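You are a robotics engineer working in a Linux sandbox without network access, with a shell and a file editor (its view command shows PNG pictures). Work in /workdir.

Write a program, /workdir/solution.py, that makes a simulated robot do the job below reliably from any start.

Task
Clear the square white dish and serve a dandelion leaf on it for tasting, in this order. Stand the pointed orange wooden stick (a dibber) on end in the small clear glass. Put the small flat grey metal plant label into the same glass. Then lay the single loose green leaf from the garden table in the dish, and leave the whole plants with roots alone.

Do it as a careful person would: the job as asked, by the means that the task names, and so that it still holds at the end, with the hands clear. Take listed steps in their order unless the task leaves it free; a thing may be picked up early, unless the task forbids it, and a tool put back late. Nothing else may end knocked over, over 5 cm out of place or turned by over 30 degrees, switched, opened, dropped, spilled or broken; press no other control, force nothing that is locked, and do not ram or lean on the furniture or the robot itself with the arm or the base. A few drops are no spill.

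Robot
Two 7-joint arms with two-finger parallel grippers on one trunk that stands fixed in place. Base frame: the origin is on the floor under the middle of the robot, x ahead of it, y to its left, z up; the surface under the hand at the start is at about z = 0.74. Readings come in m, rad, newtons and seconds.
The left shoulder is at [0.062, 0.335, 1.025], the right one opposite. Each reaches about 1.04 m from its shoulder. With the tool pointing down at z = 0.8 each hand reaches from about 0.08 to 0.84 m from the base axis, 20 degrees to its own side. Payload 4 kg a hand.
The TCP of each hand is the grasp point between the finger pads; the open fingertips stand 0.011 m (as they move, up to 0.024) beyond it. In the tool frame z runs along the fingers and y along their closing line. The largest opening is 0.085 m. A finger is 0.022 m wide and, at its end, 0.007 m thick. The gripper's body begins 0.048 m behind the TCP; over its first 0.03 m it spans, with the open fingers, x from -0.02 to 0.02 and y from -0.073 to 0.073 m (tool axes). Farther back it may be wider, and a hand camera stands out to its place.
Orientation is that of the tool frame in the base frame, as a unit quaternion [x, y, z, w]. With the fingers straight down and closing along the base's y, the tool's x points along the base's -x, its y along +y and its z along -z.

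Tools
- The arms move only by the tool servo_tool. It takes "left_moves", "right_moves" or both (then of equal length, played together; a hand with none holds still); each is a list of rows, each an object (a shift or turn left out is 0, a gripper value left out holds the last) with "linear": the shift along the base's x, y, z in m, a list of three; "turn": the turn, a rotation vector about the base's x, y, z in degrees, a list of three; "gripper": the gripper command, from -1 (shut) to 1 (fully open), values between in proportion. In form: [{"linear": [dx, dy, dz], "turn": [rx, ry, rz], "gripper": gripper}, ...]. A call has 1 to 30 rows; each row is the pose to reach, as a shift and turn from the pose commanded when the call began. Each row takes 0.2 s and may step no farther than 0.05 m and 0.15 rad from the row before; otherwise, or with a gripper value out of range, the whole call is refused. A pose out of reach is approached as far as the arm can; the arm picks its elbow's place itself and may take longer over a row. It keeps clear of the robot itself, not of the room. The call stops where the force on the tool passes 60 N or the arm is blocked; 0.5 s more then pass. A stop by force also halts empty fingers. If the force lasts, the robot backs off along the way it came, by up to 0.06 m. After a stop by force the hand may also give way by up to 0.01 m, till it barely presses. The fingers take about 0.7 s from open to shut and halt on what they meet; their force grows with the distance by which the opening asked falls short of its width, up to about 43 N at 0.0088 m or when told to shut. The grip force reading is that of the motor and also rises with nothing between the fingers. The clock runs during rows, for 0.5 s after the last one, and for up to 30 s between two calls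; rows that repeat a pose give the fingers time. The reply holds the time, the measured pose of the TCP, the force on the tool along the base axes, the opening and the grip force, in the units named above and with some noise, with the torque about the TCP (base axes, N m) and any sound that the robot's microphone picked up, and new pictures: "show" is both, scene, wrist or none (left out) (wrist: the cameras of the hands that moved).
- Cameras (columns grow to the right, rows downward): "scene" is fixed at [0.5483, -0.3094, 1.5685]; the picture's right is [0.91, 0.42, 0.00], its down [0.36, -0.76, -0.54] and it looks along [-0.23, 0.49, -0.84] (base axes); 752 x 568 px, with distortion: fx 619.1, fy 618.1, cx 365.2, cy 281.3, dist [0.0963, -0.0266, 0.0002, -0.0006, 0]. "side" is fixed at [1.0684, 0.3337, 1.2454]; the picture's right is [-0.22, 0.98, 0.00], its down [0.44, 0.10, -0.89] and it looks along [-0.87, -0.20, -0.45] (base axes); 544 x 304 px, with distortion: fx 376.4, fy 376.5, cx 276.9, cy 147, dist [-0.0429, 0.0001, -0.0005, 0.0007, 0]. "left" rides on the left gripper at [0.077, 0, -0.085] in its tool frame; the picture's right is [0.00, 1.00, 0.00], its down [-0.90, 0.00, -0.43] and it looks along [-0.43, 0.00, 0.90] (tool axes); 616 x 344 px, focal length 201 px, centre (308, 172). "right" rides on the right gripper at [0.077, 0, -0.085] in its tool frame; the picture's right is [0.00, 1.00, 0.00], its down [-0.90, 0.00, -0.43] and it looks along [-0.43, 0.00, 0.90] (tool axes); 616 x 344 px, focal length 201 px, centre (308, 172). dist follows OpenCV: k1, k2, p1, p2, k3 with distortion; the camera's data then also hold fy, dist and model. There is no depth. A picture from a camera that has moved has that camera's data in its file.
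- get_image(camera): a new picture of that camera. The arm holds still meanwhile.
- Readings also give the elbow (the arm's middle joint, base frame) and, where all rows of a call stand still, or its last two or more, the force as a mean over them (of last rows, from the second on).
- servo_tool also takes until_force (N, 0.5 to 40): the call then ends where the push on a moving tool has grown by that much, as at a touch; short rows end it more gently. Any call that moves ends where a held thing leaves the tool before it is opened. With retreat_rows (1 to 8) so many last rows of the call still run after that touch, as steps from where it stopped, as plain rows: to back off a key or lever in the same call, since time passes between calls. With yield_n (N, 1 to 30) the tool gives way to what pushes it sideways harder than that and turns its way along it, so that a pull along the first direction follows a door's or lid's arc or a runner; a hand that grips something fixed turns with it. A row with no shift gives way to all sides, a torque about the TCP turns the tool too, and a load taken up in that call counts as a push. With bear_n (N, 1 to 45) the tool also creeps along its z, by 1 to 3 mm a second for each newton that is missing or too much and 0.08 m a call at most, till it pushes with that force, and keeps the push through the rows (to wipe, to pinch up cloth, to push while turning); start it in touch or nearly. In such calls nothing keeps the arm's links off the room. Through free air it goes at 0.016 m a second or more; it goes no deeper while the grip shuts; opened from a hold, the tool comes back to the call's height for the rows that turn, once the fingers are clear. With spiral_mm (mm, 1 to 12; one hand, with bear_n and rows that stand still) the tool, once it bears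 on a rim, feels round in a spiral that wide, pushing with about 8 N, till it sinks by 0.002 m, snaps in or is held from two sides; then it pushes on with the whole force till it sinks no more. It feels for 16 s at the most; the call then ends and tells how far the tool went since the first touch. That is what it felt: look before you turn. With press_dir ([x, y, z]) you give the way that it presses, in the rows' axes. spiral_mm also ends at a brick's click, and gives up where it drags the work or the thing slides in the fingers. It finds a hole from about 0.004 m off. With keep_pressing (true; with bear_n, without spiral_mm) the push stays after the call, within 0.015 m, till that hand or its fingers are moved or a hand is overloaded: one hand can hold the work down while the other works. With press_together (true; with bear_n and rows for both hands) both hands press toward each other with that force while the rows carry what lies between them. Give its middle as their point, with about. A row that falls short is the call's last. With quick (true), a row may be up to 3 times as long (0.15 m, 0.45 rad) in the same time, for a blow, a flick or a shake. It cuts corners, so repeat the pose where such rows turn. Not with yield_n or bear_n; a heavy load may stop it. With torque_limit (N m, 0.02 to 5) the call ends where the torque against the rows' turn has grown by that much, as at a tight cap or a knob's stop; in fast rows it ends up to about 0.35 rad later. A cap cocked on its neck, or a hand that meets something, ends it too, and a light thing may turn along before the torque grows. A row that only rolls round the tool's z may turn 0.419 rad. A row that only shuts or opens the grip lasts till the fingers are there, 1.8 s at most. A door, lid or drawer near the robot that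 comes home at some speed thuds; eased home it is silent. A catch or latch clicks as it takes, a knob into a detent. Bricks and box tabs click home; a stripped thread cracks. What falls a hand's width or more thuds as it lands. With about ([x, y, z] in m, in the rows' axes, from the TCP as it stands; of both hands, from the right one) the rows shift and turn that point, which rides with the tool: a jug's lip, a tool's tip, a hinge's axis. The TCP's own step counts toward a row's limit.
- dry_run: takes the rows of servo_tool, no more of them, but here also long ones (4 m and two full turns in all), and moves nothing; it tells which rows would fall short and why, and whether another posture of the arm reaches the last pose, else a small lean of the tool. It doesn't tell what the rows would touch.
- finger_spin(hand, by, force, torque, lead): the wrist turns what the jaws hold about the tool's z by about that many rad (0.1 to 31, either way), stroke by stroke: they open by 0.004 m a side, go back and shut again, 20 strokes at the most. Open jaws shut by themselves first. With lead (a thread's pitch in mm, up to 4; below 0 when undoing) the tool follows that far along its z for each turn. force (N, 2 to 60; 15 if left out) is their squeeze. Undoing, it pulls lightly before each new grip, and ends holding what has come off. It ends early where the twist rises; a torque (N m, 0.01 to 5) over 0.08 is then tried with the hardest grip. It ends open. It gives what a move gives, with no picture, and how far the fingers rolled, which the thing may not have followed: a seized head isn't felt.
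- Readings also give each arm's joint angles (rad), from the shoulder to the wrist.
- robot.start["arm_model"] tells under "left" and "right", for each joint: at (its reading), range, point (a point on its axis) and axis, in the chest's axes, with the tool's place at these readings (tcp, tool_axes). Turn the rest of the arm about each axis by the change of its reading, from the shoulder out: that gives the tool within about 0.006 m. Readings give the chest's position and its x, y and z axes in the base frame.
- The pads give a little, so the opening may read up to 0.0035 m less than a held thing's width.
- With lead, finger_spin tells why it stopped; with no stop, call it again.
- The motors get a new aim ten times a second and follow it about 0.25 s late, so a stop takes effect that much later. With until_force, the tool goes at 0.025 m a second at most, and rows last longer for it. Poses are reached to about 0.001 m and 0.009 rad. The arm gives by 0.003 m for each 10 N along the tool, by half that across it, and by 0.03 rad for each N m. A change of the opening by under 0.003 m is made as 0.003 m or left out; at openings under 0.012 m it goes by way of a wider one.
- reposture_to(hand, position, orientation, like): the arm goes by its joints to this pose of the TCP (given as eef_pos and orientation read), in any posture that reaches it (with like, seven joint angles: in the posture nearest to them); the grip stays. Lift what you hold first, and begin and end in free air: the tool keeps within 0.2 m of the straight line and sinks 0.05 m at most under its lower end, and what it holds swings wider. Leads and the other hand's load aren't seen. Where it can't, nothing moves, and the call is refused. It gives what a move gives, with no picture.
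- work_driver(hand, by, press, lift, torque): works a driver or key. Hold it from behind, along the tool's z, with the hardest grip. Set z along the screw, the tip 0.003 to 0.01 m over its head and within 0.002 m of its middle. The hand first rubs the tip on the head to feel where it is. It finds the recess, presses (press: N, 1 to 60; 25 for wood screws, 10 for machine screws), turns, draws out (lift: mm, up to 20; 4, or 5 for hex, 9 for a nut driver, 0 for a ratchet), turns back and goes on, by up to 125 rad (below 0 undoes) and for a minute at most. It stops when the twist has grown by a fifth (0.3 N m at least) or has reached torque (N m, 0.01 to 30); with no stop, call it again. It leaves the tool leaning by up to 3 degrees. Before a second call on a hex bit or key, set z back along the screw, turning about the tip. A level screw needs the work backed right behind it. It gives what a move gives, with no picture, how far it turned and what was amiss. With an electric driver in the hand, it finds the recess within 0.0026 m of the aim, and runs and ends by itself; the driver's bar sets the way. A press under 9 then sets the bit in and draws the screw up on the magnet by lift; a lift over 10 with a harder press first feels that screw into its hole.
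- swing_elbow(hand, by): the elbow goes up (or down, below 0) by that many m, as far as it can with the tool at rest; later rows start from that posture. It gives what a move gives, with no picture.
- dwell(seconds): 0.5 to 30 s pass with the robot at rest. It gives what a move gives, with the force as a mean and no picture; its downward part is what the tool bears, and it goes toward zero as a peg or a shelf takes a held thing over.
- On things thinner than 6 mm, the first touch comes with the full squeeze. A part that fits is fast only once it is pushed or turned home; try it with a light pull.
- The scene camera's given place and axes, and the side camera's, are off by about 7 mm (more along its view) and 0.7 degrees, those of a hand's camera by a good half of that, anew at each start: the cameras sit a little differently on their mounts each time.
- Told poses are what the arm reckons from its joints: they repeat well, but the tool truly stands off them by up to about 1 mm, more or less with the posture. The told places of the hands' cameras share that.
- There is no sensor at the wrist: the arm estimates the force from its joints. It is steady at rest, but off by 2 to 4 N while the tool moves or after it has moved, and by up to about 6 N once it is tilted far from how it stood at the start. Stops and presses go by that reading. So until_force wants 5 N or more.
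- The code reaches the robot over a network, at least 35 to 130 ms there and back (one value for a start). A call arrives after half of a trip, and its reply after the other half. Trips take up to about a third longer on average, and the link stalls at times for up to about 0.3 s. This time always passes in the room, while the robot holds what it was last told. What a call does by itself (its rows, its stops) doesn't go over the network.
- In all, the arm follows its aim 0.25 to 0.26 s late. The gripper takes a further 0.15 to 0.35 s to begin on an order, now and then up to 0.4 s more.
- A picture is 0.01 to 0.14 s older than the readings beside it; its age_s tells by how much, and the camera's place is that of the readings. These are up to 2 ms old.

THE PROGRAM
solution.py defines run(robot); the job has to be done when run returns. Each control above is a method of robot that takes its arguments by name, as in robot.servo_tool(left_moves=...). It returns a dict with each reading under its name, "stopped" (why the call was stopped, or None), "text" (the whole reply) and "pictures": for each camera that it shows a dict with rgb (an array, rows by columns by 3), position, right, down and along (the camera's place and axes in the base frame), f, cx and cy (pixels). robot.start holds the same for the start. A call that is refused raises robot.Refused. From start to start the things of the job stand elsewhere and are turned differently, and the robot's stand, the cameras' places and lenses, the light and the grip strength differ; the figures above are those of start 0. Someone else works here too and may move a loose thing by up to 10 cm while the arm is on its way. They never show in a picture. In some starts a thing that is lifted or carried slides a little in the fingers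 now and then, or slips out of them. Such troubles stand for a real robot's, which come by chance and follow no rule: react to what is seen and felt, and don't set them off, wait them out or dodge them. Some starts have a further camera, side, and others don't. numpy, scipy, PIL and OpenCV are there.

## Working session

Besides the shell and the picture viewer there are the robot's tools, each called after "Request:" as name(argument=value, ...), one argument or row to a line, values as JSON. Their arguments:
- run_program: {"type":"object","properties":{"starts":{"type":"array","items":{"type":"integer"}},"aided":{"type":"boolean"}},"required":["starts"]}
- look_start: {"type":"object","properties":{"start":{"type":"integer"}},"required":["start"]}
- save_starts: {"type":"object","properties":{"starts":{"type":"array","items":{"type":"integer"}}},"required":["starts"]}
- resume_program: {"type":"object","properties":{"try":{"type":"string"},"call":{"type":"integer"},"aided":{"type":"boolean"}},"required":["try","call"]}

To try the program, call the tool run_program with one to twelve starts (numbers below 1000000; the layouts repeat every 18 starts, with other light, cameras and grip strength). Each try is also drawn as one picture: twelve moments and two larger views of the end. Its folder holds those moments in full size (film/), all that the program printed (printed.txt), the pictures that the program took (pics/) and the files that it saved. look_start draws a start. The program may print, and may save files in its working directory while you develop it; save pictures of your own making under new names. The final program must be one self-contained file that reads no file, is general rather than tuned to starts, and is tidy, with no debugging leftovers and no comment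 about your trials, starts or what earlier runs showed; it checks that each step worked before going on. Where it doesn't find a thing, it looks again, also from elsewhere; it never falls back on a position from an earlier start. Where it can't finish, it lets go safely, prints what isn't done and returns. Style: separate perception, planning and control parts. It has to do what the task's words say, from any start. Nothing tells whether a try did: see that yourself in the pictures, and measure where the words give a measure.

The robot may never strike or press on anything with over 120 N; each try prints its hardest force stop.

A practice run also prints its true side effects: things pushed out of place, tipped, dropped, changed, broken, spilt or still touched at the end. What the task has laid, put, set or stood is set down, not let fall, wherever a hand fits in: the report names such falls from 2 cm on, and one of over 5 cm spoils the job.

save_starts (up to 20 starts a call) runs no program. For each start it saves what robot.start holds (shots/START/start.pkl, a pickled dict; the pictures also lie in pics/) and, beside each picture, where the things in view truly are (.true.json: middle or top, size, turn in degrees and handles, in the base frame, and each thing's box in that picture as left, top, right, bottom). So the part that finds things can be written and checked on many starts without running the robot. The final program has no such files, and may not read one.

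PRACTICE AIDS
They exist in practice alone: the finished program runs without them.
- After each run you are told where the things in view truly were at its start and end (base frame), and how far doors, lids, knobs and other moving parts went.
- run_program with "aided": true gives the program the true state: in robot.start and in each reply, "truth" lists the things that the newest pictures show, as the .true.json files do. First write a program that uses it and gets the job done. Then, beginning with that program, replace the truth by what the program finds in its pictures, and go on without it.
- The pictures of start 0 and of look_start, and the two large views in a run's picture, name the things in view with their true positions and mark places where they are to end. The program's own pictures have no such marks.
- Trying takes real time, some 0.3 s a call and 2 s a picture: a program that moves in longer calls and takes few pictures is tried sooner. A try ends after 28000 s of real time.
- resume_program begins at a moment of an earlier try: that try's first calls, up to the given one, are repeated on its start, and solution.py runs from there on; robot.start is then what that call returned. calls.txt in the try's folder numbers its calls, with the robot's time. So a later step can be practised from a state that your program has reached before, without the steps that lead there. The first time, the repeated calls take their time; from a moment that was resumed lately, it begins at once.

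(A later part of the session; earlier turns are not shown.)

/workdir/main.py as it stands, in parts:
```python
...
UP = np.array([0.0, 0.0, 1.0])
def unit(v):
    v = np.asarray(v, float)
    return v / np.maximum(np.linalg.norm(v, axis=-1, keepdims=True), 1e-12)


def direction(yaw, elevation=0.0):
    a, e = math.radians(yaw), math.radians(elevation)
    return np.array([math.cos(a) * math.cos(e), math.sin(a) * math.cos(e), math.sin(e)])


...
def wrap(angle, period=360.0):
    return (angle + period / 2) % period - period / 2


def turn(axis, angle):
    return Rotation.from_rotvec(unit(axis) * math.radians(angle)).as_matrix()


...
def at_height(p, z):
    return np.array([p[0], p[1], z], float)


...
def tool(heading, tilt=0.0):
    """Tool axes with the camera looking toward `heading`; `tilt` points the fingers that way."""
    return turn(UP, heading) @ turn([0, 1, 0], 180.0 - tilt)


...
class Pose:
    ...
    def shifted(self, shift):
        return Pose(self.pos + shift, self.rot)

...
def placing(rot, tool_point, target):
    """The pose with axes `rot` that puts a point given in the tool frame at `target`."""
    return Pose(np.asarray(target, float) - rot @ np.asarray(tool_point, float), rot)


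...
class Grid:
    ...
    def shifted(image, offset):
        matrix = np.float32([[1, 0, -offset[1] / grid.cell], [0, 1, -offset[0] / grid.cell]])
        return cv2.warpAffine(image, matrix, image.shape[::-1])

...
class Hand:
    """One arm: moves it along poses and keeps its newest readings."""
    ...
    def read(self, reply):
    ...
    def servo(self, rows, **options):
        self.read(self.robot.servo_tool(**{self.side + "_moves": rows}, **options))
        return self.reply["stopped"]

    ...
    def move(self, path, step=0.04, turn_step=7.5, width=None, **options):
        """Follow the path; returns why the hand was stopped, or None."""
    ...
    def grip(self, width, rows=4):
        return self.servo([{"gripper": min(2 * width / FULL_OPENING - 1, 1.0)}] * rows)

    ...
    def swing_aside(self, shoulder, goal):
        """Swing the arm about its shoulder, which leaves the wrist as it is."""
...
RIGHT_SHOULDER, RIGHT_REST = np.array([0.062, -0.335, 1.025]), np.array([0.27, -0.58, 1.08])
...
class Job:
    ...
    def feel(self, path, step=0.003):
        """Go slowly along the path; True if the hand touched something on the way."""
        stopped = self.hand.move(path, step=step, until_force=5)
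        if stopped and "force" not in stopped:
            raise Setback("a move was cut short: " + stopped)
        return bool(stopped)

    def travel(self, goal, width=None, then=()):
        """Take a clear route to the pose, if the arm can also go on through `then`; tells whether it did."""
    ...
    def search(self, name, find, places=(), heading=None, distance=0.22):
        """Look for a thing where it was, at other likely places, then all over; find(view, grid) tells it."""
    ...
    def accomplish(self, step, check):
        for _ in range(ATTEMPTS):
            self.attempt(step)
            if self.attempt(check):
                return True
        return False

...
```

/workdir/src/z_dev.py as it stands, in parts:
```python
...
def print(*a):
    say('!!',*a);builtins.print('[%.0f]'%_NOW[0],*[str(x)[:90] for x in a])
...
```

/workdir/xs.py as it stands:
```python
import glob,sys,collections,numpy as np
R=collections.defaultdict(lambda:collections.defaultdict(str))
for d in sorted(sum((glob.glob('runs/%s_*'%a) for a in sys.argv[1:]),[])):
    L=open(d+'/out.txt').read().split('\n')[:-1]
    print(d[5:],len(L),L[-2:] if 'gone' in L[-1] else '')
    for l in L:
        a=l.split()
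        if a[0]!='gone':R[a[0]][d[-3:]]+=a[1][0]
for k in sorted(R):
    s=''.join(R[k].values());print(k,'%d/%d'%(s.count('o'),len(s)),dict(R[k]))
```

```bash
cd /workdir; cat > xq4.py <<'E'

def run(robot):
    import random
    job=Job(robot);hand=job.hand;out=open('out.txt','w')
    if robot.start['time']<1:
        Hand(robot, "right").swing_aside(RIGHT_SHOULDER, RIGHT_REST)
        job.accomplish(job.survey, lambda: job.world.glass)
        job.accomplish(job.stand_dibber, job.dibber_is_in)
        job.search("label", job.find_label, [job.world.dish.centre], 170)
    def truth():
        r=robot.servo_tool(left_moves=[{}],show='wrist');hand.read(r)
        t=[t for t in r['truth'] if t['name']=='zinc plant label' and 'top' not in t]
        return t[0] if t else None
    def pinch(c,yaw,tilt,roll):
        rot=turn(direction(yaw+90),roll)@tool(yaw+90,tilt)
        return placing(rot,[math.copysign(0.011,tilt) if tilt else 0,0,0.019],at_height(c,0.7459)-(math.copysign(0.002,tilt) if tilt else 0)*direction(yaw+90))
    t=truth();c0=np.array(t['centre'])
    hand.move([pinch(c0,158,0,0).shifted(0.06*UP)],width=0.065)
    trials=list(TRIALS)
    for name,tilt,press,widths,roll in trials:
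        t=truth()
        if not t or t['centre'][2]<0.744: print('gone',t and t['centre'],file=out);break
        yaw=158+wrap(t['yaw']-158,180)
        pose=pinch(np.array(t['centre']),yaw,tilt,roll)
        hand.move([pose.shifted(0.02*UP),pose.shifted(0.004*UP)],step=0.02)
        job.feel([pose.shifted(-0.005 * UP)], 0.001);zt=hand.pose.pos[2];q0=np.array(hand.reply['left_torque'])@direction(yaw+90)
        if press:hand.press(press*0.001)
        z0=hand.pose.pos[2];o=['fz %.0f dq %.2f'%(hand.reply['left_contact_force'][2],np.array(hand.reply['left_torque'])@direction(yaw+90)-q0)];res='ok'
        for w in widths:
            hand.grip(w*0.001,2);o.append('%.1f/%.0f'%(hand.width*1e3,hand.squeeze))
        o.append('fz %.0f rise %.1f roll %.1f'%(hand.reply['left_contact_force'][2],(hand.pose.pos[2]-z0)*1e3,57.3*hand.pose.rot[2,1]))
        back=pinch(c0,158,tilt,roll).shifted(0.004*UP)
        if hand.width<0.056:res='RIDE'
        else:
            st=hand.move([hand.pose.shifted((0.006+0.001*press)*UP),back.shifted((0.012+0.001*press)*UP)],step=0.008)
            t2=truth();o.append('up %s'%(t2 and t2['centre'][2]))
            st=st or hand.move([back],step=0.008)
            if st or hand.width<0.056 or t2['centre'][2]<0.755:res='SLIP'
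        print(name,res,'zt %.1f z0 %.1f'%((zt-pose.pos[2])*1e3,(z0-pose.pos[2])*1e3),*o,t['centre'][2],file=out,flush=True)
        hand.move([hand.pose.shifted((0 if res=='ok' else 0.012)*UP)]);hand.grip(0.065,2);hand.move([hand.pose.shifted(0.03*UP)],step=0.025)
E
cat main.py xq4.py > solution.py; echo "TRIALS=[(f't{t}_r{r}',t,1.5,(55,),r) for t,r in ((0,0.8),(10,0.8),(0,0),(10,0),(0,1.6),(10,1.6),(0,-0.8),(10,-0.8))]" >> solution.py
```

```text
(no output)
```

Request:
resume_program(
  try="036_start200",
  call=54,
  aided=true,
)

```text
start 200: the program ran to its end; ended at 222 s after 83 calls; force stops 0; side effects: none; picture: runs/044_start200/film.png
truly, at the start (base frame, m): wooden dibber middle [0.48, 0.112, 0.76], turned 161.0 degrees; small glass top [0.461, 0.417, 0.749], turned 66.0 degrees; zinc plant label middle [0.515, 0.121, 0.747], turned -22.0 degrees; dandelion leaf middle [0.47, -0.171, 0.741], its own corners [[0.418, -0.118, 0.741], [0.481, -0.215, 0.743], [0.514, -0.204, 0.743], [0.423, -0.114, 0.741]], 100% lying open; dish top [0.528, 0.141, 0.746], turned 71.0 degrees; small glass middle [0.461, 0.417, 0.769], turned 66.0 degrees; twine spool middle [0.506, 0.036, 0.778], turned 90.0 degrees; wooden salad bowl middle [0.715, 0.46, 0.795], turned 90.0 degrees; twine end middle [0.552, 0.032, 0.752]; short twine middle [0.591, -0.023, 0.741]; square dish middle [0.527, 0.141, 0.749], turned 71.0 degrees; twine coil middle [0.592, 0.064, 0.742]; cigarette stub middle [0.661, 0.046, 0.76], turned 98.0 degrees; cigarette stub middle [0.675, 0.048, 0.76], turned 78.0 degrees; cigarette stub middle [0.667, 0.058, 0.753], turned 174.0 degrees; cigarette stub middle [0.674, 0.047, 0.753], turned -174.0 degrees
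truly, at the end (base frame, m): wooden dibber middle [0.447, 0.431, 0.812], turned 134.0 degrees; small glass top [0.461, 0.417, 0.749], turned 66.0 degrees; zinc plant label middle [0.514, 0.12, 0.747], turned -23.0 degrees; dandelion leaf middle [0.47, -0.171, 0.741], its own corners [[0.418, -0.118, 0.741], [0.481, -0.215, 0.743], [0.514, -0.204, 0.743], [0.423, -0.114, 0.741]], 100% lying open; dish top [0.531, 0.139, 0.746], turned 71.0 degrees; square dish middle [0.531, 0.139, 0.749], turned 71.0 degrees; twine spool middle [0.506, 0.036, 0.778], turned 90.0 degrees; twine end middle [0.553, 0.032, 0.752]; twine coil middle [0.592, 0.063, 0.742]; cigarette stub middle [0.661, 0.046, 0.76], turned 98.0 degrees; short twine middle [0.591, -0.023, 0.741]; cigarette stub middle [0.667, 0.058, 0.753], turned 174.0 degrees; cigarette stub middle [0.672, 0.069, 0.753], turned -178.0 degrees; ashtray middle [0.67, 0.052, 0.753], turned 90.0 degrees; cigarette stub middle [0.675, 0.048, 0.76], turned 78.0 degrees; cigarette stub middle [0.668, 0.036, 0.753], turned 170.0 degrees
```

```bash
cd /workdir; cat runs/044*/out.txt
```

```text
t0_r0.8 ok zt -1.5 z0 -1.9 fz 3 dq -0.03 57.5/21 fz 7 rise 2.4 roll 0.8 up 0.759 0.747
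t10_r0.8 ok zt -1.3 z0 -1.7 fz 4 dq -0.09 57.5/17 fz 6 rise 2.1 roll 1.0 up 0.76 0.747
t0_r0 ok zt -1.0 z0 -1.4 fz 4 dq 0.00 57.5/16 fz 7 rise 1.7 roll 0.7 up 0.759 0.747
t10_r0 RIDE zt -1.0 z0 -1.4 fz 4 dq -0.00 54.0/8 fz 9 rise 3.1 roll 0.5 0.747
t0_r1.6 ok zt -0.9 z0 -0.9 fz 4 dq -0.13 57.3/17 fz 8 rise 1.5 roll 1.2 up 0.76 0.747
t10_r1.6 SLIP zt -1.4 z0 -1.5 fz 2 dq -0.08 57.3/16 fz 7 rise 2.4 roll 1.5 up 0.747 0.747
t0_r-0.8 RIDE zt -0.4 z0 -1.2 fz 3 dq 0.06 54.7/0 fz 5 rise 2.8 roll -0.3 0.747
t10_r-0.8 ok zt -1.1 z0 -1.5 fz 4 dq 0.14 57.3/16 fz 6 rise 2.3 roll 0.3 up 0.759 0.747
```

```bash
cd /workdir; cat > xq5.py <<'E'

def run(robot):
    import random
    job=Job(robot);hand=job.hand;out=open('out.txt','w');rnd=random.Random(int(1e4*robot.start['left_eef_pos'][0]))
    if robot.start['time']<1:
        Hand(robot, "right").swing_aside(RIGHT_SHOULDER, RIGHT_REST)
        job.accomplish(job.survey, lambda: job.world.glass)
        job.accomplish(job.stand_dibber, job.dibber_is_in)
        job.search("label", job.find_label, [job.world.dish.centre], 170)
    D=[None]
    def truth():
        r=robot.servo_tool(left_moves=[{}],show='wrist');hand.read(r)
        T={t['name']:t for t in r['truth'] if 'top' not in t}
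        if 'square dish' in T:D[0]=np.array(T['square dish']['centre'])
        return T.get('zinc plant label')
    def pinch(c,yaw,roll):
        return placing(turn(direction(yaw+90),roll)@tool(yaw+90),[0,0,0.018],at_height(c,0.7459))
    def roll_of():return 57.3*hand.pose.rot[2,1]
    t=truth();c0=np.array(t['centre'])-D[0]
    job.travel(pinch(c0+D[0],158,0).shifted(0.05*UP),0.065)
    trials=list(TRIALS);rnd.shuffle(trials)
    for name,press,relax,width,extra in trials:
        t=truth()
        if not t or t['centre'][2]<0.744: print('gone',t and t['centre'],file=out);break
        yaw=158+wrap(t['yaw']-158,180);r0=rnd.uniform(-0.7,2.3)
        pose=pinch(np.array(t['centre'])+[rnd.uniform(-1e-3,1e-3),rnd.uniform(-1e-3,1e-3),0],yaw,r0)
        hand.move([pose.shifted(0.02*UP),pose.shifted(0.004*UP)],step=0.02)
        job.feel([pose.shifted(-0.005 * UP)], 0.001);zt=hand.pose.pos[2]
        o=['r0 %.1f/%.1f'%(r0,roll_of())]
        cmd=pose.rot
        hand.press(press*0.001);o.append('fz %.0f'%hand.reply['left_contact_force'][2])
        for i in range(3):
            y=hand.pose.rot[:,1];a=math.degrees(math.asin(y[2])-math.asin(cmd[2,1]));o.append('%.1f'%roll_of())
            if abs(a)<0.15:break
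            ax=unit(np.cross(y,UP));cmd=turn(ax,a)@cmd
            hand.servo([{'turn':(ax*a).tolist()}]*2)
        ax=unit(np.cross(hand.pose.rot[:,1],UP))
        if relax or extra:hand.servo([{'linear':[0,0,relax*0.001],'turn':(ax*extra).tolist()}]*2)
        z0=hand.pose.pos[2];o.append('| r %.1f fz %.0f'%(roll_of(),hand.reply['left_contact_force'][2]));res='ok'
        hand.grip(width*0.001,2);o.append('%.1f/%.0f'%(hand.width*1e3,hand.squeeze))
        o.append('fz %.0f rise %.1f r %.1f'%(hand.reply['left_contact_force'][2],(hand.pose.pos[2]-z0)*1e3,roll_of()))
        back=pinch(c0+D[0],158,0.8).shifted(0.004*UP)
        if hand.width<0.0562:res='RIDE'
        else:
            st=hand.move([hand.pose.shifted((0.006+0.001*press)*UP),back.shifted((0.012+0.001*press)*UP)],step=0.008)
            w=hand.width
            st=st or hand.move([back],step=0.008)
            if st or hand.width<0.0562:res='SLIP'
        print(name,res,'zt %.1f z0 %.1f'%((zt-pose.pos[2])*1e3,(z0-pose.pos[2])*1e3),*o,file=out,flush=True)
        hand.move([hand.pose.shifted((0 if res=='ok' else 0.012)*UP)]);hand.grip(0.065,2);hand.move([hand.pose.shifted(0.03*UP)],step=0.025)
E
cat main.py xq5.py > solution.py; echo "TRIALS=[(f'p{p}_rel{r}_w{w}',p,r,w,0) for p,r,w in ((5,0,54),(5,3,54),(8,0,54),(5,0,45))]*10" >> solution.py
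```

```text
(no output)
```

Request:
run_program(
  starts=[111,117,200],
  aided=true,
)

```text
start 111: the program ran to its end; ended at 721 s after 522 calls; force stops 0; side effects: none; picture: runs/045_start111/film.png
truly, at the start (base frame, m): wooden dibber middle [0.53, 0.112, 0.76], turned 161.0 degrees; small glass top [0.54, 0.392, 0.749], turned -116.0 degrees; zinc plant label middle [0.565, 0.121, 0.747], turned -22.0 degrees; dandelion leaf middle [0.52, -0.171, 0.741], its own corners [[0.468, -0.118, 0.741], [0.531, -0.215, 0.743], [0.564, -0.204, 0.743], [0.473, -0.114, 0.741]], 100% lying open; dish top [0.578, 0.141, 0.746], turned 71.0 degrees; twine spool middle [0.556, 0.036, 0.778], turned 90.0 degrees; small glass middle [0.54, 0.392, 0.769], turned -116.0 degrees; twine end middle [0.602, 0.032, 0.752]; short twine middle [0.641, -0.023, 0.741]; twine coil middle [0.642, 0.064, 0.742]; square dish middle [0.577, 0.141, 0.749], turned 71.0 degrees; cigarette stub middle [0.711, 0.046, 0.76], turned 98.0 degrees; cigarette stub middle [0.718, 0.036, 0.753], turned 170.0 degrees; cigarette stub middle [0.725, 0.048, 0.76], turned 78.0 degrees; wooden salad bowl middle [0.765, 0.46, 0.795], turned 90.0 degrees; cigarette stub middle [0.717, 0.058, 0.753], turned 174.0 degrees
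truly, at the end (base frame, m): wooden dibber middle [0.531, 0.409, 0.812], turned 120.0 degrees; small glass top [0.54, 0.392, 0.749], turned -116.0 degrees; zinc plant label middle [0.593, 0.112, 0.747], turned -22.0 degrees; dandelion leaf middle [0.52, -0.171, 0.741], its own corners [[0.468, -0.118, 0.741], [0.531, -0.215, 0.743], [0.564, -0.204, 0.743], [0.473, -0.114, 0.741]], 100% lying open; dish top [0.605, 0.132, 0.746], turned 64.0 degrees; square dish middle [0.605, 0.132, 0.749], turned 64.0 degrees; twine spool middle [0.556, 0.036, 0.778], turned 90.0 degrees; twine end middle [0.603, 0.032, 0.752]; twine coil middle [0.648, 0.062, 0.742]; cigarette stub middle [0.711, 0.046, 0.76], turned 98.0 degrees; cigarette stub middle [0.717, 0.058, 0.753], turned 174.0 degrees; cigarette stub middle [0.722, 0.069, 0.753], turned -178.0 degrees; ashtray middle [0.72, 0.052, 0.753], turned 90.0 degrees; cigarette stub middle [0.725, 0.048, 0.76], turned 78.0 degrees; cigarette stub middle [0.718, 0.036, 0.753], turned 170.0 degrees; cigarette stub middle [0.724, 0.047, 0.753], turned -174.0 degrees

start 117: the program ran to its end; ended at 322 s after 207 calls; force stops 0; side effects: none; picture: runs/045_start117/film.png
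truly, at the start (base frame, m): wooden dibber middle [0.48, 0.113, 0.76], turned 161.0 degrees; small glass top [0.312, 0.121, 0.749], turned -59.0 degrees; zinc plant label middle [0.514, 0.121, 0.747], turned -22.0 degrees; dandelion leaf middle [0.47, -0.171, 0.741], its own corners [[0.418, -0.118, 0.741], [0.481, -0.215, 0.743], [0.514, -0.204, 0.743], [0.423, -0.114, 0.741]], 100% lying open; dish top [0.527, 0.141, 0.746], turned 71.0 degrees; twine spool middle [0.506, 0.036, 0.778], turned 90.0 degrees; twine end middle [0.552, 0.032, 0.752]; short twine middle [0.591, -0.023, 0.741]; square dish middle [0.527, 0.141, 0.749], turned 71.0 degrees; small glass middle [0.312, 0.121, 0.769], turned -59.0 degrees; twine coil middle [0.592, 0.064, 0.742]; cigarette stub middle [0.661, 0.046, 0.76], turned 98.0 degrees; cigarette stub middle [0.668, 0.036, 0.753], turned 170.0 degrees; cigarette stub middle [0.675, 0.048, 0.76], turned 78.0 degrees; wooden salad bowl middle [0.715, 0.46, 0.795], turned 90.0 degrees; cigarette stub middle [0.674, 0.047, 0.753], turned -174.0 degrees
truly, at the end (base frame, m): wooden dibber middle [0.293, 0.125, 0.812], turned 166.0 degrees; small glass top [0.312, 0.121, 0.749], turned -59.0 degrees; zinc plant label middle [0.533, 0.117, 0.741], turned -20.0 degrees; dandelion leaf middle [0.47, -0.171, 0.741], its own corners [[0.418, -0.118, 0.741], [0.481, -0.215, 0.743], [0.514, -0.204, 0.743], [0.423, -0.114, 0.741]], 100% lying open; dish top [0.551, 0.134, 0.746], turned 69.0 degrees; square dish middle [0.551, 0.134, 0.749], turned 69.0 degrees; twine spool middle [0.506, 0.036, 0.778], turned 90.0 degrees; twine end middle [0.553, 0.033, 0.752]; twine coil middle [0.593, 0.062, 0.742]; cigarette stub middle [0.661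, 0.046, 0.76], turned 98.0 degrees; cigarette stub middle [0.667, 0.058, 0.753], turned 174.0 degrees; cigarette stub middle [0.672, 0.069, 0.753], turned -178.0 degrees; ashtray middle [0.67, 0.052, 0.753], turned 90.0 degrees; short twine middle [0.591, -0.023, 0.741]; cigarette stub middle [0.675, 0.048, 0.76], turned 78.0 degrees; cigarette stub middle [0.668, 0.036, 0.753], turned 170.0 degrees

start 200: the program ran to its end; ended at 731 s after 523 calls; force stops 0; side effects: none; picture: runs/045_start200/film.png
truly, at the start (base frame, m): wooden dibber middle [0.48, 0.112, 0.76], turned 161.0 degrees; small glass top [0.461, 0.417, 0.749], turned 66.0 degrees; zinc plant label middle [0.515, 0.121, 0.747], turned -22.0 degrees; dandelion leaf middle [0.47, -0.171, 0.741], its own corners [[0.418, -0.118, 0.741], [0.481, -0.215, 0.743], [0.514, -0.204, 0.743], [0.423, -0.114, 0.741]], 100% lying open; dish top [0.528, 0.141, 0.746], turned 71.0 degrees; small glass middle [0.461, 0.417, 0.769], turned 66.0 degrees; twine spool middle [0.506, 0.036, 0.778], turned 90.0 degrees; wooden salad bowl middle [0.715, 0.46, 0.795], turned 90.0 degrees; twine end middle [0.552, 0.032, 0.752]; short twine middle [0.591, -0.023, 0.741]; square dish middle [0.527, 0.141, 0.749], turned 71.0 degrees; twine coil middle [0.592, 0.064, 0.742]; cigarette stub middle [0.661, 0.046, 0.76], turned 98.0 degrees; cigarette stub middle [0.675, 0.048, 0.76], turned 78.0 degrees; cigarette stub middle [0.667, 0.058, 0.753], turned 174.0 degrees; cigarette stub middle [0.674, 0.047, 0.753], turned -174.0 degrees
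truly, at the end (base frame, m): wooden dibber middle [0.447, 0.432, 0.812], turned 135.0 degrees; small glass top [0.461, 0.417, 0.749], turned 66.0 degrees; zinc plant label middle [0.548, 0.112, 0.747], turned -22.0 degrees; dandelion leaf middle [0.47, -0.171, 0.741], its own corners [[0.418, -0.118, 0.741], [0.481, -0.215, 0.743], [0.514, -0.204, 0.743], [0.423, -0.114, 0.741]], 100% lying open; dish top [0.56, 0.132, 0.746], turned 66.0 degrees; square dish middle [0.56, 0.132, 0.749], turned 66.0 degrees; twine spool middle [0.506, 0.036, 0.778], turned 90.0 degrees; twine coil middle [0.596, 0.062, 0.742]; twine end middle [0.553, 0.032, 0.752]; cigarette stub middle [0.661, 0.046, 0.76], turned 98.0 degrees; cigarette stub middle [0.667, 0.058, 0.753], turned 174.0 degrees; cigarette stub middle [0.672, 0.069, 0.753], turned -178.0 degrees; ashtray middle [0.67, 0.052, 0.753], turned 90.0 degrees; cigarette stub middle [0.675, 0.048, 0.76], turned 78.0 degrees; cigarette stub middle [0.674, 0.047, 0.753], turned -174.0 degrees; cigarette stub middle [0.668, 0.036, 0.753], turned 170.0 degrees
```

```bash
cd /workdir; python xs.py 045; head -12 runs/045_start111/out.txt; grep -hv " ok " runs/045*/out.txt
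```

```text
045_start111 40 
045_start117 14 ['p5_rel0_w54 RIDE zt 0.5 z0 0.5 r0 -0.2/-0.1 fz 8 0.4 1.0 1.6 | r 1.9 fz -0 51.6/2 fz 7 rise 3.7 r 2.1', 'gone [0.533, 0.117, 0.741]']
045_start200 40 
p5_rel0_w45 20/22 {'111': 'ooooooooRo', '117': 'oo', '200': 'ooooooooRo'}
p5_rel0_w54 22/24 {'111': 'oooooooooo', '117': 'oooR', '200': 'oooooooooR'}
p5_rel3_w54 16/23 {'111': 'RoooooRooo', '117': 'ooS', '200': 'ooooSSRooS'}
p8_rel0_w54 23/24 {'111': 'oooooooooo', '117': 'oooo', '200': 'oooSoooooo'}
p5_rel0_w45 ok zt -0.4 z0 -0.8 r0 0.4/0.8 fz 8 0.9 1.1 | r 1.1 fz 7 57.5/45 fz 10 rise 2.3 r 0.9
p5_rel0_w45 ok zt -0.2 z0 -0.6 r0 1.1/1.1 fz 7 1.1 | r 1.1 fz 7 57.1/44 fz 9 rise 2.2 r 0.9
p5_rel3_w54 RIDE zt -0.2 z0 -0.3 r0 1.9/1.8 fz 8 1.7 | r 1.8 fz 5 53.1/6 fz 7 rise 2.8 r 2.1
p5_rel3_w54 ok zt -0.2 z0 -0.2 r0 0.9/1.0 fz 8 1.0 1.0 | r 1.2 fz 9 57.5/17 fz 7 rise 1.8 r 1.2
p5_rel0_w45 ok zt -0.1 z0 -0.6 r0 1.6/1.3 fz 8 1.2 1.2 | r 1.2 fz 8 57.1/44 fz 10 rise 2.2 r 1.0
p5_rel0_w54 ok zt -0.3 z0 -0.2 r0 0.1/0.7 fz 12 0.8 1.0 1.0 | r 1.0 fz 10 57.1/17 fz 14 rise 1.6 r 0.9
p5_rel0_w45 ok zt -0.3 z0 -0.7 r0 1.4/1.4 fz 6 1.2 1.2 | r 1.2 fz 6 57.1/44 fz -2 rise 2.4 r 1.3
p8_rel0_w54 ok zt 0.4 z0 -0.4 r0 -0.1/0.0 fz 10 0.6 0.6 | r 0.6 fz 10 57.5/17 fz 14 rise 2.0 r 1.1
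p5_rel3_w54 ok zt -0.1 z0 -0.1 r0 0.4/0.9 fz 7 0.9 1.2 1.2 | r 1.2 fz 2 57.5/17 fz 5 rise 1.8 r 1.2
p5_rel3_w54 ok zt -0.5 z0 -0.4 r0 1.1/1.2 fz 8 1.2 | r 1.5 fz 4 57.5/18 fz 4 rise 2.0 r 1.2
p5_rel0_w45 ok zt 0.0 z0 -0.7 r0 1.0/1.0 fz 7 1.0 | r 1.0 fz 7 57.1/45 fz 10 rise 2.5 r 1.1
p8_rel0_w54 ok zt 0.0 z0 -1.0 r0 2.2/2.0 fz 11 1.6 1.0 1.0 | r 1.0 fz 14 57.5/18 fz 15 rise 2.2 r 0.8
p5_rel3_w54 RIDE zt -0.2 z0 -0.3 r0 1.9/1.8 fz 8 1.7 | r 1.8 fz 5 53.1/6 fz 7 rise 2.8 r 2.1
p5_rel3_w54 RIDE zt 0.1 z0 -0.1 r0 2.2/2.3 fz 9 2.1 | r 2.2 fz 5 52.7/4 fz 6 rise 3.3 r 2.5
p5_rel0_w45 RIDE zt 0.2 z0 -0.3 r0 0.7/0.8 fz 7 1.1 1.4 1.4 | r 1.4 fz 8 42.8/1 fz 4 rise 6.1 r 1.4
p5_rel3_w54 SLIP zt 0.6 z0 -0.4 r0 0.0/-0.1 fz 8 0.5 0.7 1.0 | r 0.9 fz 4 57.1/17 fz 6 rise 2.0 r 1.1
p5_rel0_w54 RIDE zt 0.5 z0 0.5 r0 -0.2/-0.1 fz 8 0.4 1.0 1.6 | r 1.9 fz -0 51.6/2 fz 7 rise 3.7 r 2.1
gone [0.533, 0.117, 0.741]
p8_rel0_w54 SLIP zt 0.6 z0 -0.2 r0 -0.4/-0.2 fz 13 0.1 0.8 1.0 | r 0.8 fz 14 57.5/16 fz 15 rise 1.4 r 1.0
p5_rel3_w54 SLIP zt -0.3 z0 0.0 r0 1.4/1.6 fz 9 1.3 | r 1.2 fz 7 57.5/17 fz 8 rise 1.8 r 1.5
p5_rel3_w54 SLIP zt 0.3 z0 -0.4 r0 -0.1/-0.0 fz 6 0.5 1.0 1.0 | r 1.0 fz 4 57.5/17 fz 8 rise 1.8 r 1.1
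p5_rel3_w54 RIDE zt 0.5 z0 0.3 r0 2.3/2.4 fz 9 2.1 | r 2.2 fz 5 52.4/4 fz 9 rise 2.9 r 2.6
p5_rel3_w54 SLIP zt 0.6 z0 -0.2 r0 0.1/0.0 fz 8 0.5 1.1 1.3 | r 1.5 fz 3 57.3/20 fz 6 rise 2.3 r 1.4
p5_rel0_w54 RIDE zt 0.2 z0 -0.1 r0 1.8/1.7 fz 9 1.8 | r 1.8 fz 9 52.8/10 fz 14 rise 3.2 r 2.3
p5_rel0_w45 RIDE zt 0.9 z0 0.7 r0 -0.7/-0.6 fz 6 0.1 0.8 1.2 | r 1.5 fz 8 43.5/1 fz 4 rise 5.2 r 1.3
```

```bash
cd /workdir; ls; cat mk.sh; wc -l src/*; cat src/a1_geom.py src/a2_things.py
```

```text
cal.pkl
chk.py
dl.py
e1.py
ed.py
exp1.py
exp10.py
exp11.py
exp2.py
exp3.py
exp4.py
exp5.py
exp6.py
exp7.py
exp8.py
exp9.py
expc.py
explib.py
gl.pkl
gl.py
grid.py
gs.py
hv.py
lg.py
lib0.py
lm.py
m.png
m2.png
main.py
mk.sh
mont.py
o.sh
pics
pr.sh
rp.py
runs
shots
solution.py
src
src_bak1
src_bak2
start0
summ.py
t1.py
t10.py
t11.py
t12.py
t2.py
t3.py
t4.py
t5.py
t6.py
t7.py
t8.py
t9.pkl
t9.py
v
xp1.py
xp2.py
xp3.py
xp4.py
xq1.py
xq2.py
xq3.py
xq4.py
xq5.py
xs.py
zoom.py
cd /workdir; cat src/[a-e]*.py > main.py; cat main.py src/z_dev.py > solution.py; python -c "import solution"; python chk.py
  120 src/a1_geom.py
   84 src/a2_things.py
  159 src/b1_camera.py
  382 src/b2_detect.py
  290 src/c_plan.py
   82 src/d_control.py
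  453 src/e_job.py
   35 src/survey1.py
   84 src/z_dev.py
 1689 total
"""Clear the dish (dibber, then label, into the glass) and serve the loose leaf on it.

The left hand does the job and its camera does the looking.  Parts: geometry, perception,
planning, control, and the job itself.  Lengths are in metres, angles in degrees.
"""
import contextlib
import copy
import functools
import itertools
import math
from dataclasses import dataclass

import cv2
import numpy as np
from scipy import ndimage, optimize
from scipy.spatial.transform import Rotation

# ======================================================================================
# Geometry
# ======================================================================================

UP = np.array([0.0, 0.0, 1.0])


def unit(v):
    v = np.asarray(v, float)
    return v / np.maximum(np.linalg.norm(v, axis=-1, keepdims=True), 1e-12)


def direction(yaw, elevation=0.0):
    a, e = math.radians(yaw), math.radians(elevation)
    return np.array([math.cos(a) * math.cos(e), math.sin(a) * math.cos(e), math.sin(e)])


def yaw_of(v):
    return math.degrees(math.atan2(v[1], v[0]))


def elevation_of(v):
    return math.degrees(math.atan2(v[2], math.hypot(v[0], v[1])))


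def wrap(angle, period=360.0):
    return (angle + period / 2) % period - period / 2


def turn(axis, angle):
    return Rotation.from_rotvec(unit(axis) * math.radians(angle)).as_matrix()


def turn_onto(a, b):
    """The smallest rotation that takes direction a to direction b."""
    return Rotation.align_vectors([b], [a])[0].as_matrix()


def at_height(p, z):
    return np.array([p[0], p[1], z], float)


def flat_distance(a, b):
    return math.hypot(a[0] - b[0], a[1] - b[1])


def tool(heading, tilt=0.0):
    """Tool axes with the camera looking toward `heading`; `tilt` points the fingers that way."""
    return turn(UP, heading) @ turn([0, 1, 0], 180.0 - tilt)


@dataclass
class Pose:
    pos: np.ndarray
    rot: np.ndarray

    def to_base(self, points):
        return np.asarray(points) @ self.rot.T + self.pos

    def to_tool(self, points):
        return (np.asarray(points) - self.pos) @ self.rot

    def shifted(self, shift):
        return Pose(self.pos + shift, self.rot)

    def backed(self, distance):
        return self.shifted(-distance * self.rot[:, 2])

    def near(self, other, distance, angle):
        swing = Rotation.from_matrix(self.rot @ other.rot.T).magnitude()
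        return np.linalg.norm(self.pos - other.pos) < distance and swing < math.radians(angle)

    def heading(self, near=180.0):
        """The tool's twist about the vertical, counted in the turn that lies nearest to `near`."""
        q = Rotation.from_matrix(self.rot @ tool(0).T).as_quat()
        return near + wrap(2 * math.degrees(math.atan2(q[2], q[3])) - near)


def placing(rot, tool_point, target):
    """The pose with axes `rot` that puts a point given in the tool frame at `target`."""
    return Pose(np.asarray(target, float) - rot @ np.asarray(tool_point, float), rot)


def interpolate(poses, heading, step, turn_step):
    """Poses along a path, at most a step apart, without the first.

    `heading` is that of the first pose as the wrist is wound; larger turns go by way of the
    heading 180, which is the middle of the wrist's range.
    """
    out = []
    for a, b in zip(poses, poses[1:]):
        goal = b.heading(near=heading)
        if abs(goal - heading) > 10 and abs(goal - 180) > 180:
            goal = b.heading()
        leans = [Rotation.from_matrix(tool(h).T @ p.rot).as_rotvec() for h, p in ((heading, a), (goal, b))]
        sweep = abs(goal - heading) + math.degrees(np.linalg.norm(leans[1] - leans[0]))
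        count = max(1, math.ceil(np.linalg.norm(b.pos - a.pos) / step), math.ceil(sweep / turn_step))
        for t in np.arange(1, count + 1) / count:
            lean = Rotation.from_rotvec(leans[0] + t * (leans[1] - leans[0])).as_matrix()
            out.append(Pose(a.pos + t * (b.pos - a.pos), tool(heading + t * (goal - heading)) @ lean))
        heading = goal
    return out


# ---- The things, with their sizes; heights count from the table ----

TABLE, TABLE_RADIUS = 0.74, 0.70
DISH_HALF, DISH_CORNER, DISH_RIM, DISH_FLOOR = 0.0625, 0.018, 0.016, 0.0057
GLASS_RADIUS, GLASS_RIM, GLASS_FLOOR = 0.027, 0.058, 0.009
DIBBER_LENGTH = 0.127
DIBBER_PROFILE = 0.001 * np.array([[0, 2, 4, 8, 14, 22, 30, 40, 50, 55, 60, 80, 100, 118, 124, 127],
                                   [0, 4.7, 6.2, 7.8, 8.8, 9.2, 9, 7.7, 6.3, 7.7, 7.2, 6.8, 5.6, 4.3, 2.8, 0]])
DIBBER_BALANCE = -0.010   # its centre of gravity lies toward the handle
LABEL_LENGTH, LABEL_WIDTH = 0.058, 0.010
LEAF_LENGTH = 0.137
LEAF_GRIP = 0.044    # how far from its middle, toward the stem's end, the leaf is held


def dibber_radius(offset):
    """The dibber's radius at a distance from its middle toward its tip."""
    return np.interp(offset + DIBBER_LENGTH / 2, *DIBBER_PROFILE)


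@dataclass
class Rod:
    """A long thing: its middle and its direction (for dibber and leaf, toward the tip)."""
    centre: np.ndarray
    axis: np.ndarray

    def at(self, offset):
        return self.centre + np.multiply.outer(offset, self.axis)

    def into(self, pose):
        return Rod(pose.to_tool(self.centre), self.axis @ pose.rot)

    def out_of(self, pose):
        return Rod(pose.to_base(self.centre), pose.rot @ self.axis)

    def reversed(self):
        return Rod(self.centre, -self.axis)


def centred(held):
    """A thing in the tool frame once the pads have closed on it."""
    return Rod(held.centre * [1, 0, 1], unit(held.axis * [1, 0, 1]))


def carried(pose, before, after):
    """The pose that goes along with a thing as it shifts, turns about the vertical and tips."""
    swing = turn(UP, yaw_of(after.axis) - yaw_of(before.axis))
    swing = turn_onto(swing @ before.axis, after.axis) @ swing
    return Pose(after.centre + swing @ (pose.pos - before.centre), swing @ pose.rot)


@dataclass
class Dish:
    centre: np.ndarray   # on the table
    yaw: float

    def outside(self, points):
        """How far points lie beyond the rim, seen from above; negative inside."""
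        local = np.abs((np.asarray(points) - self.centre) @ turn(UP, self.yaw))[..., :2]
        local -= DISH_HALF - DISH_CORNER
        return np.linalg.norm(np.maximum(local, 0), axis=-1) + np.minimum(local.max(-1), 0) - DISH_CORNER

    def surface(self, points):
        """The height of the dish, or else of the table, under the points."""
        return self.centre[2] + np.interp(self.outside(points), [-0.0095, -0.004, -0.001, 0.0],
                                          [DISH_FLOOR, DISH_RIM, DISH_RIM, 0.0])


@dataclass
class Column:
    """An upright round thing."""
    centre: np.ndarray   # on the table
    radius: float
    height: float

    def covers(self, points, margin=0.0):
        return np.linalg.norm(points[..., :2] - self.centre[:2], axis=-1) < self.radius + margin

    def distance(self, points, hollow=False):
        local = points - self.centre
        out = np.hypot(local[..., 0], local[..., 1]) - self.radius
        out, above = (np.abs(out) - 0.001 if hollow else out), local[..., 2] - self.height
        return np.hypot(np.maximum(out, 0), np.maximum(above, 0)) + np.minimum(np.maximum(out, above), 0)
```

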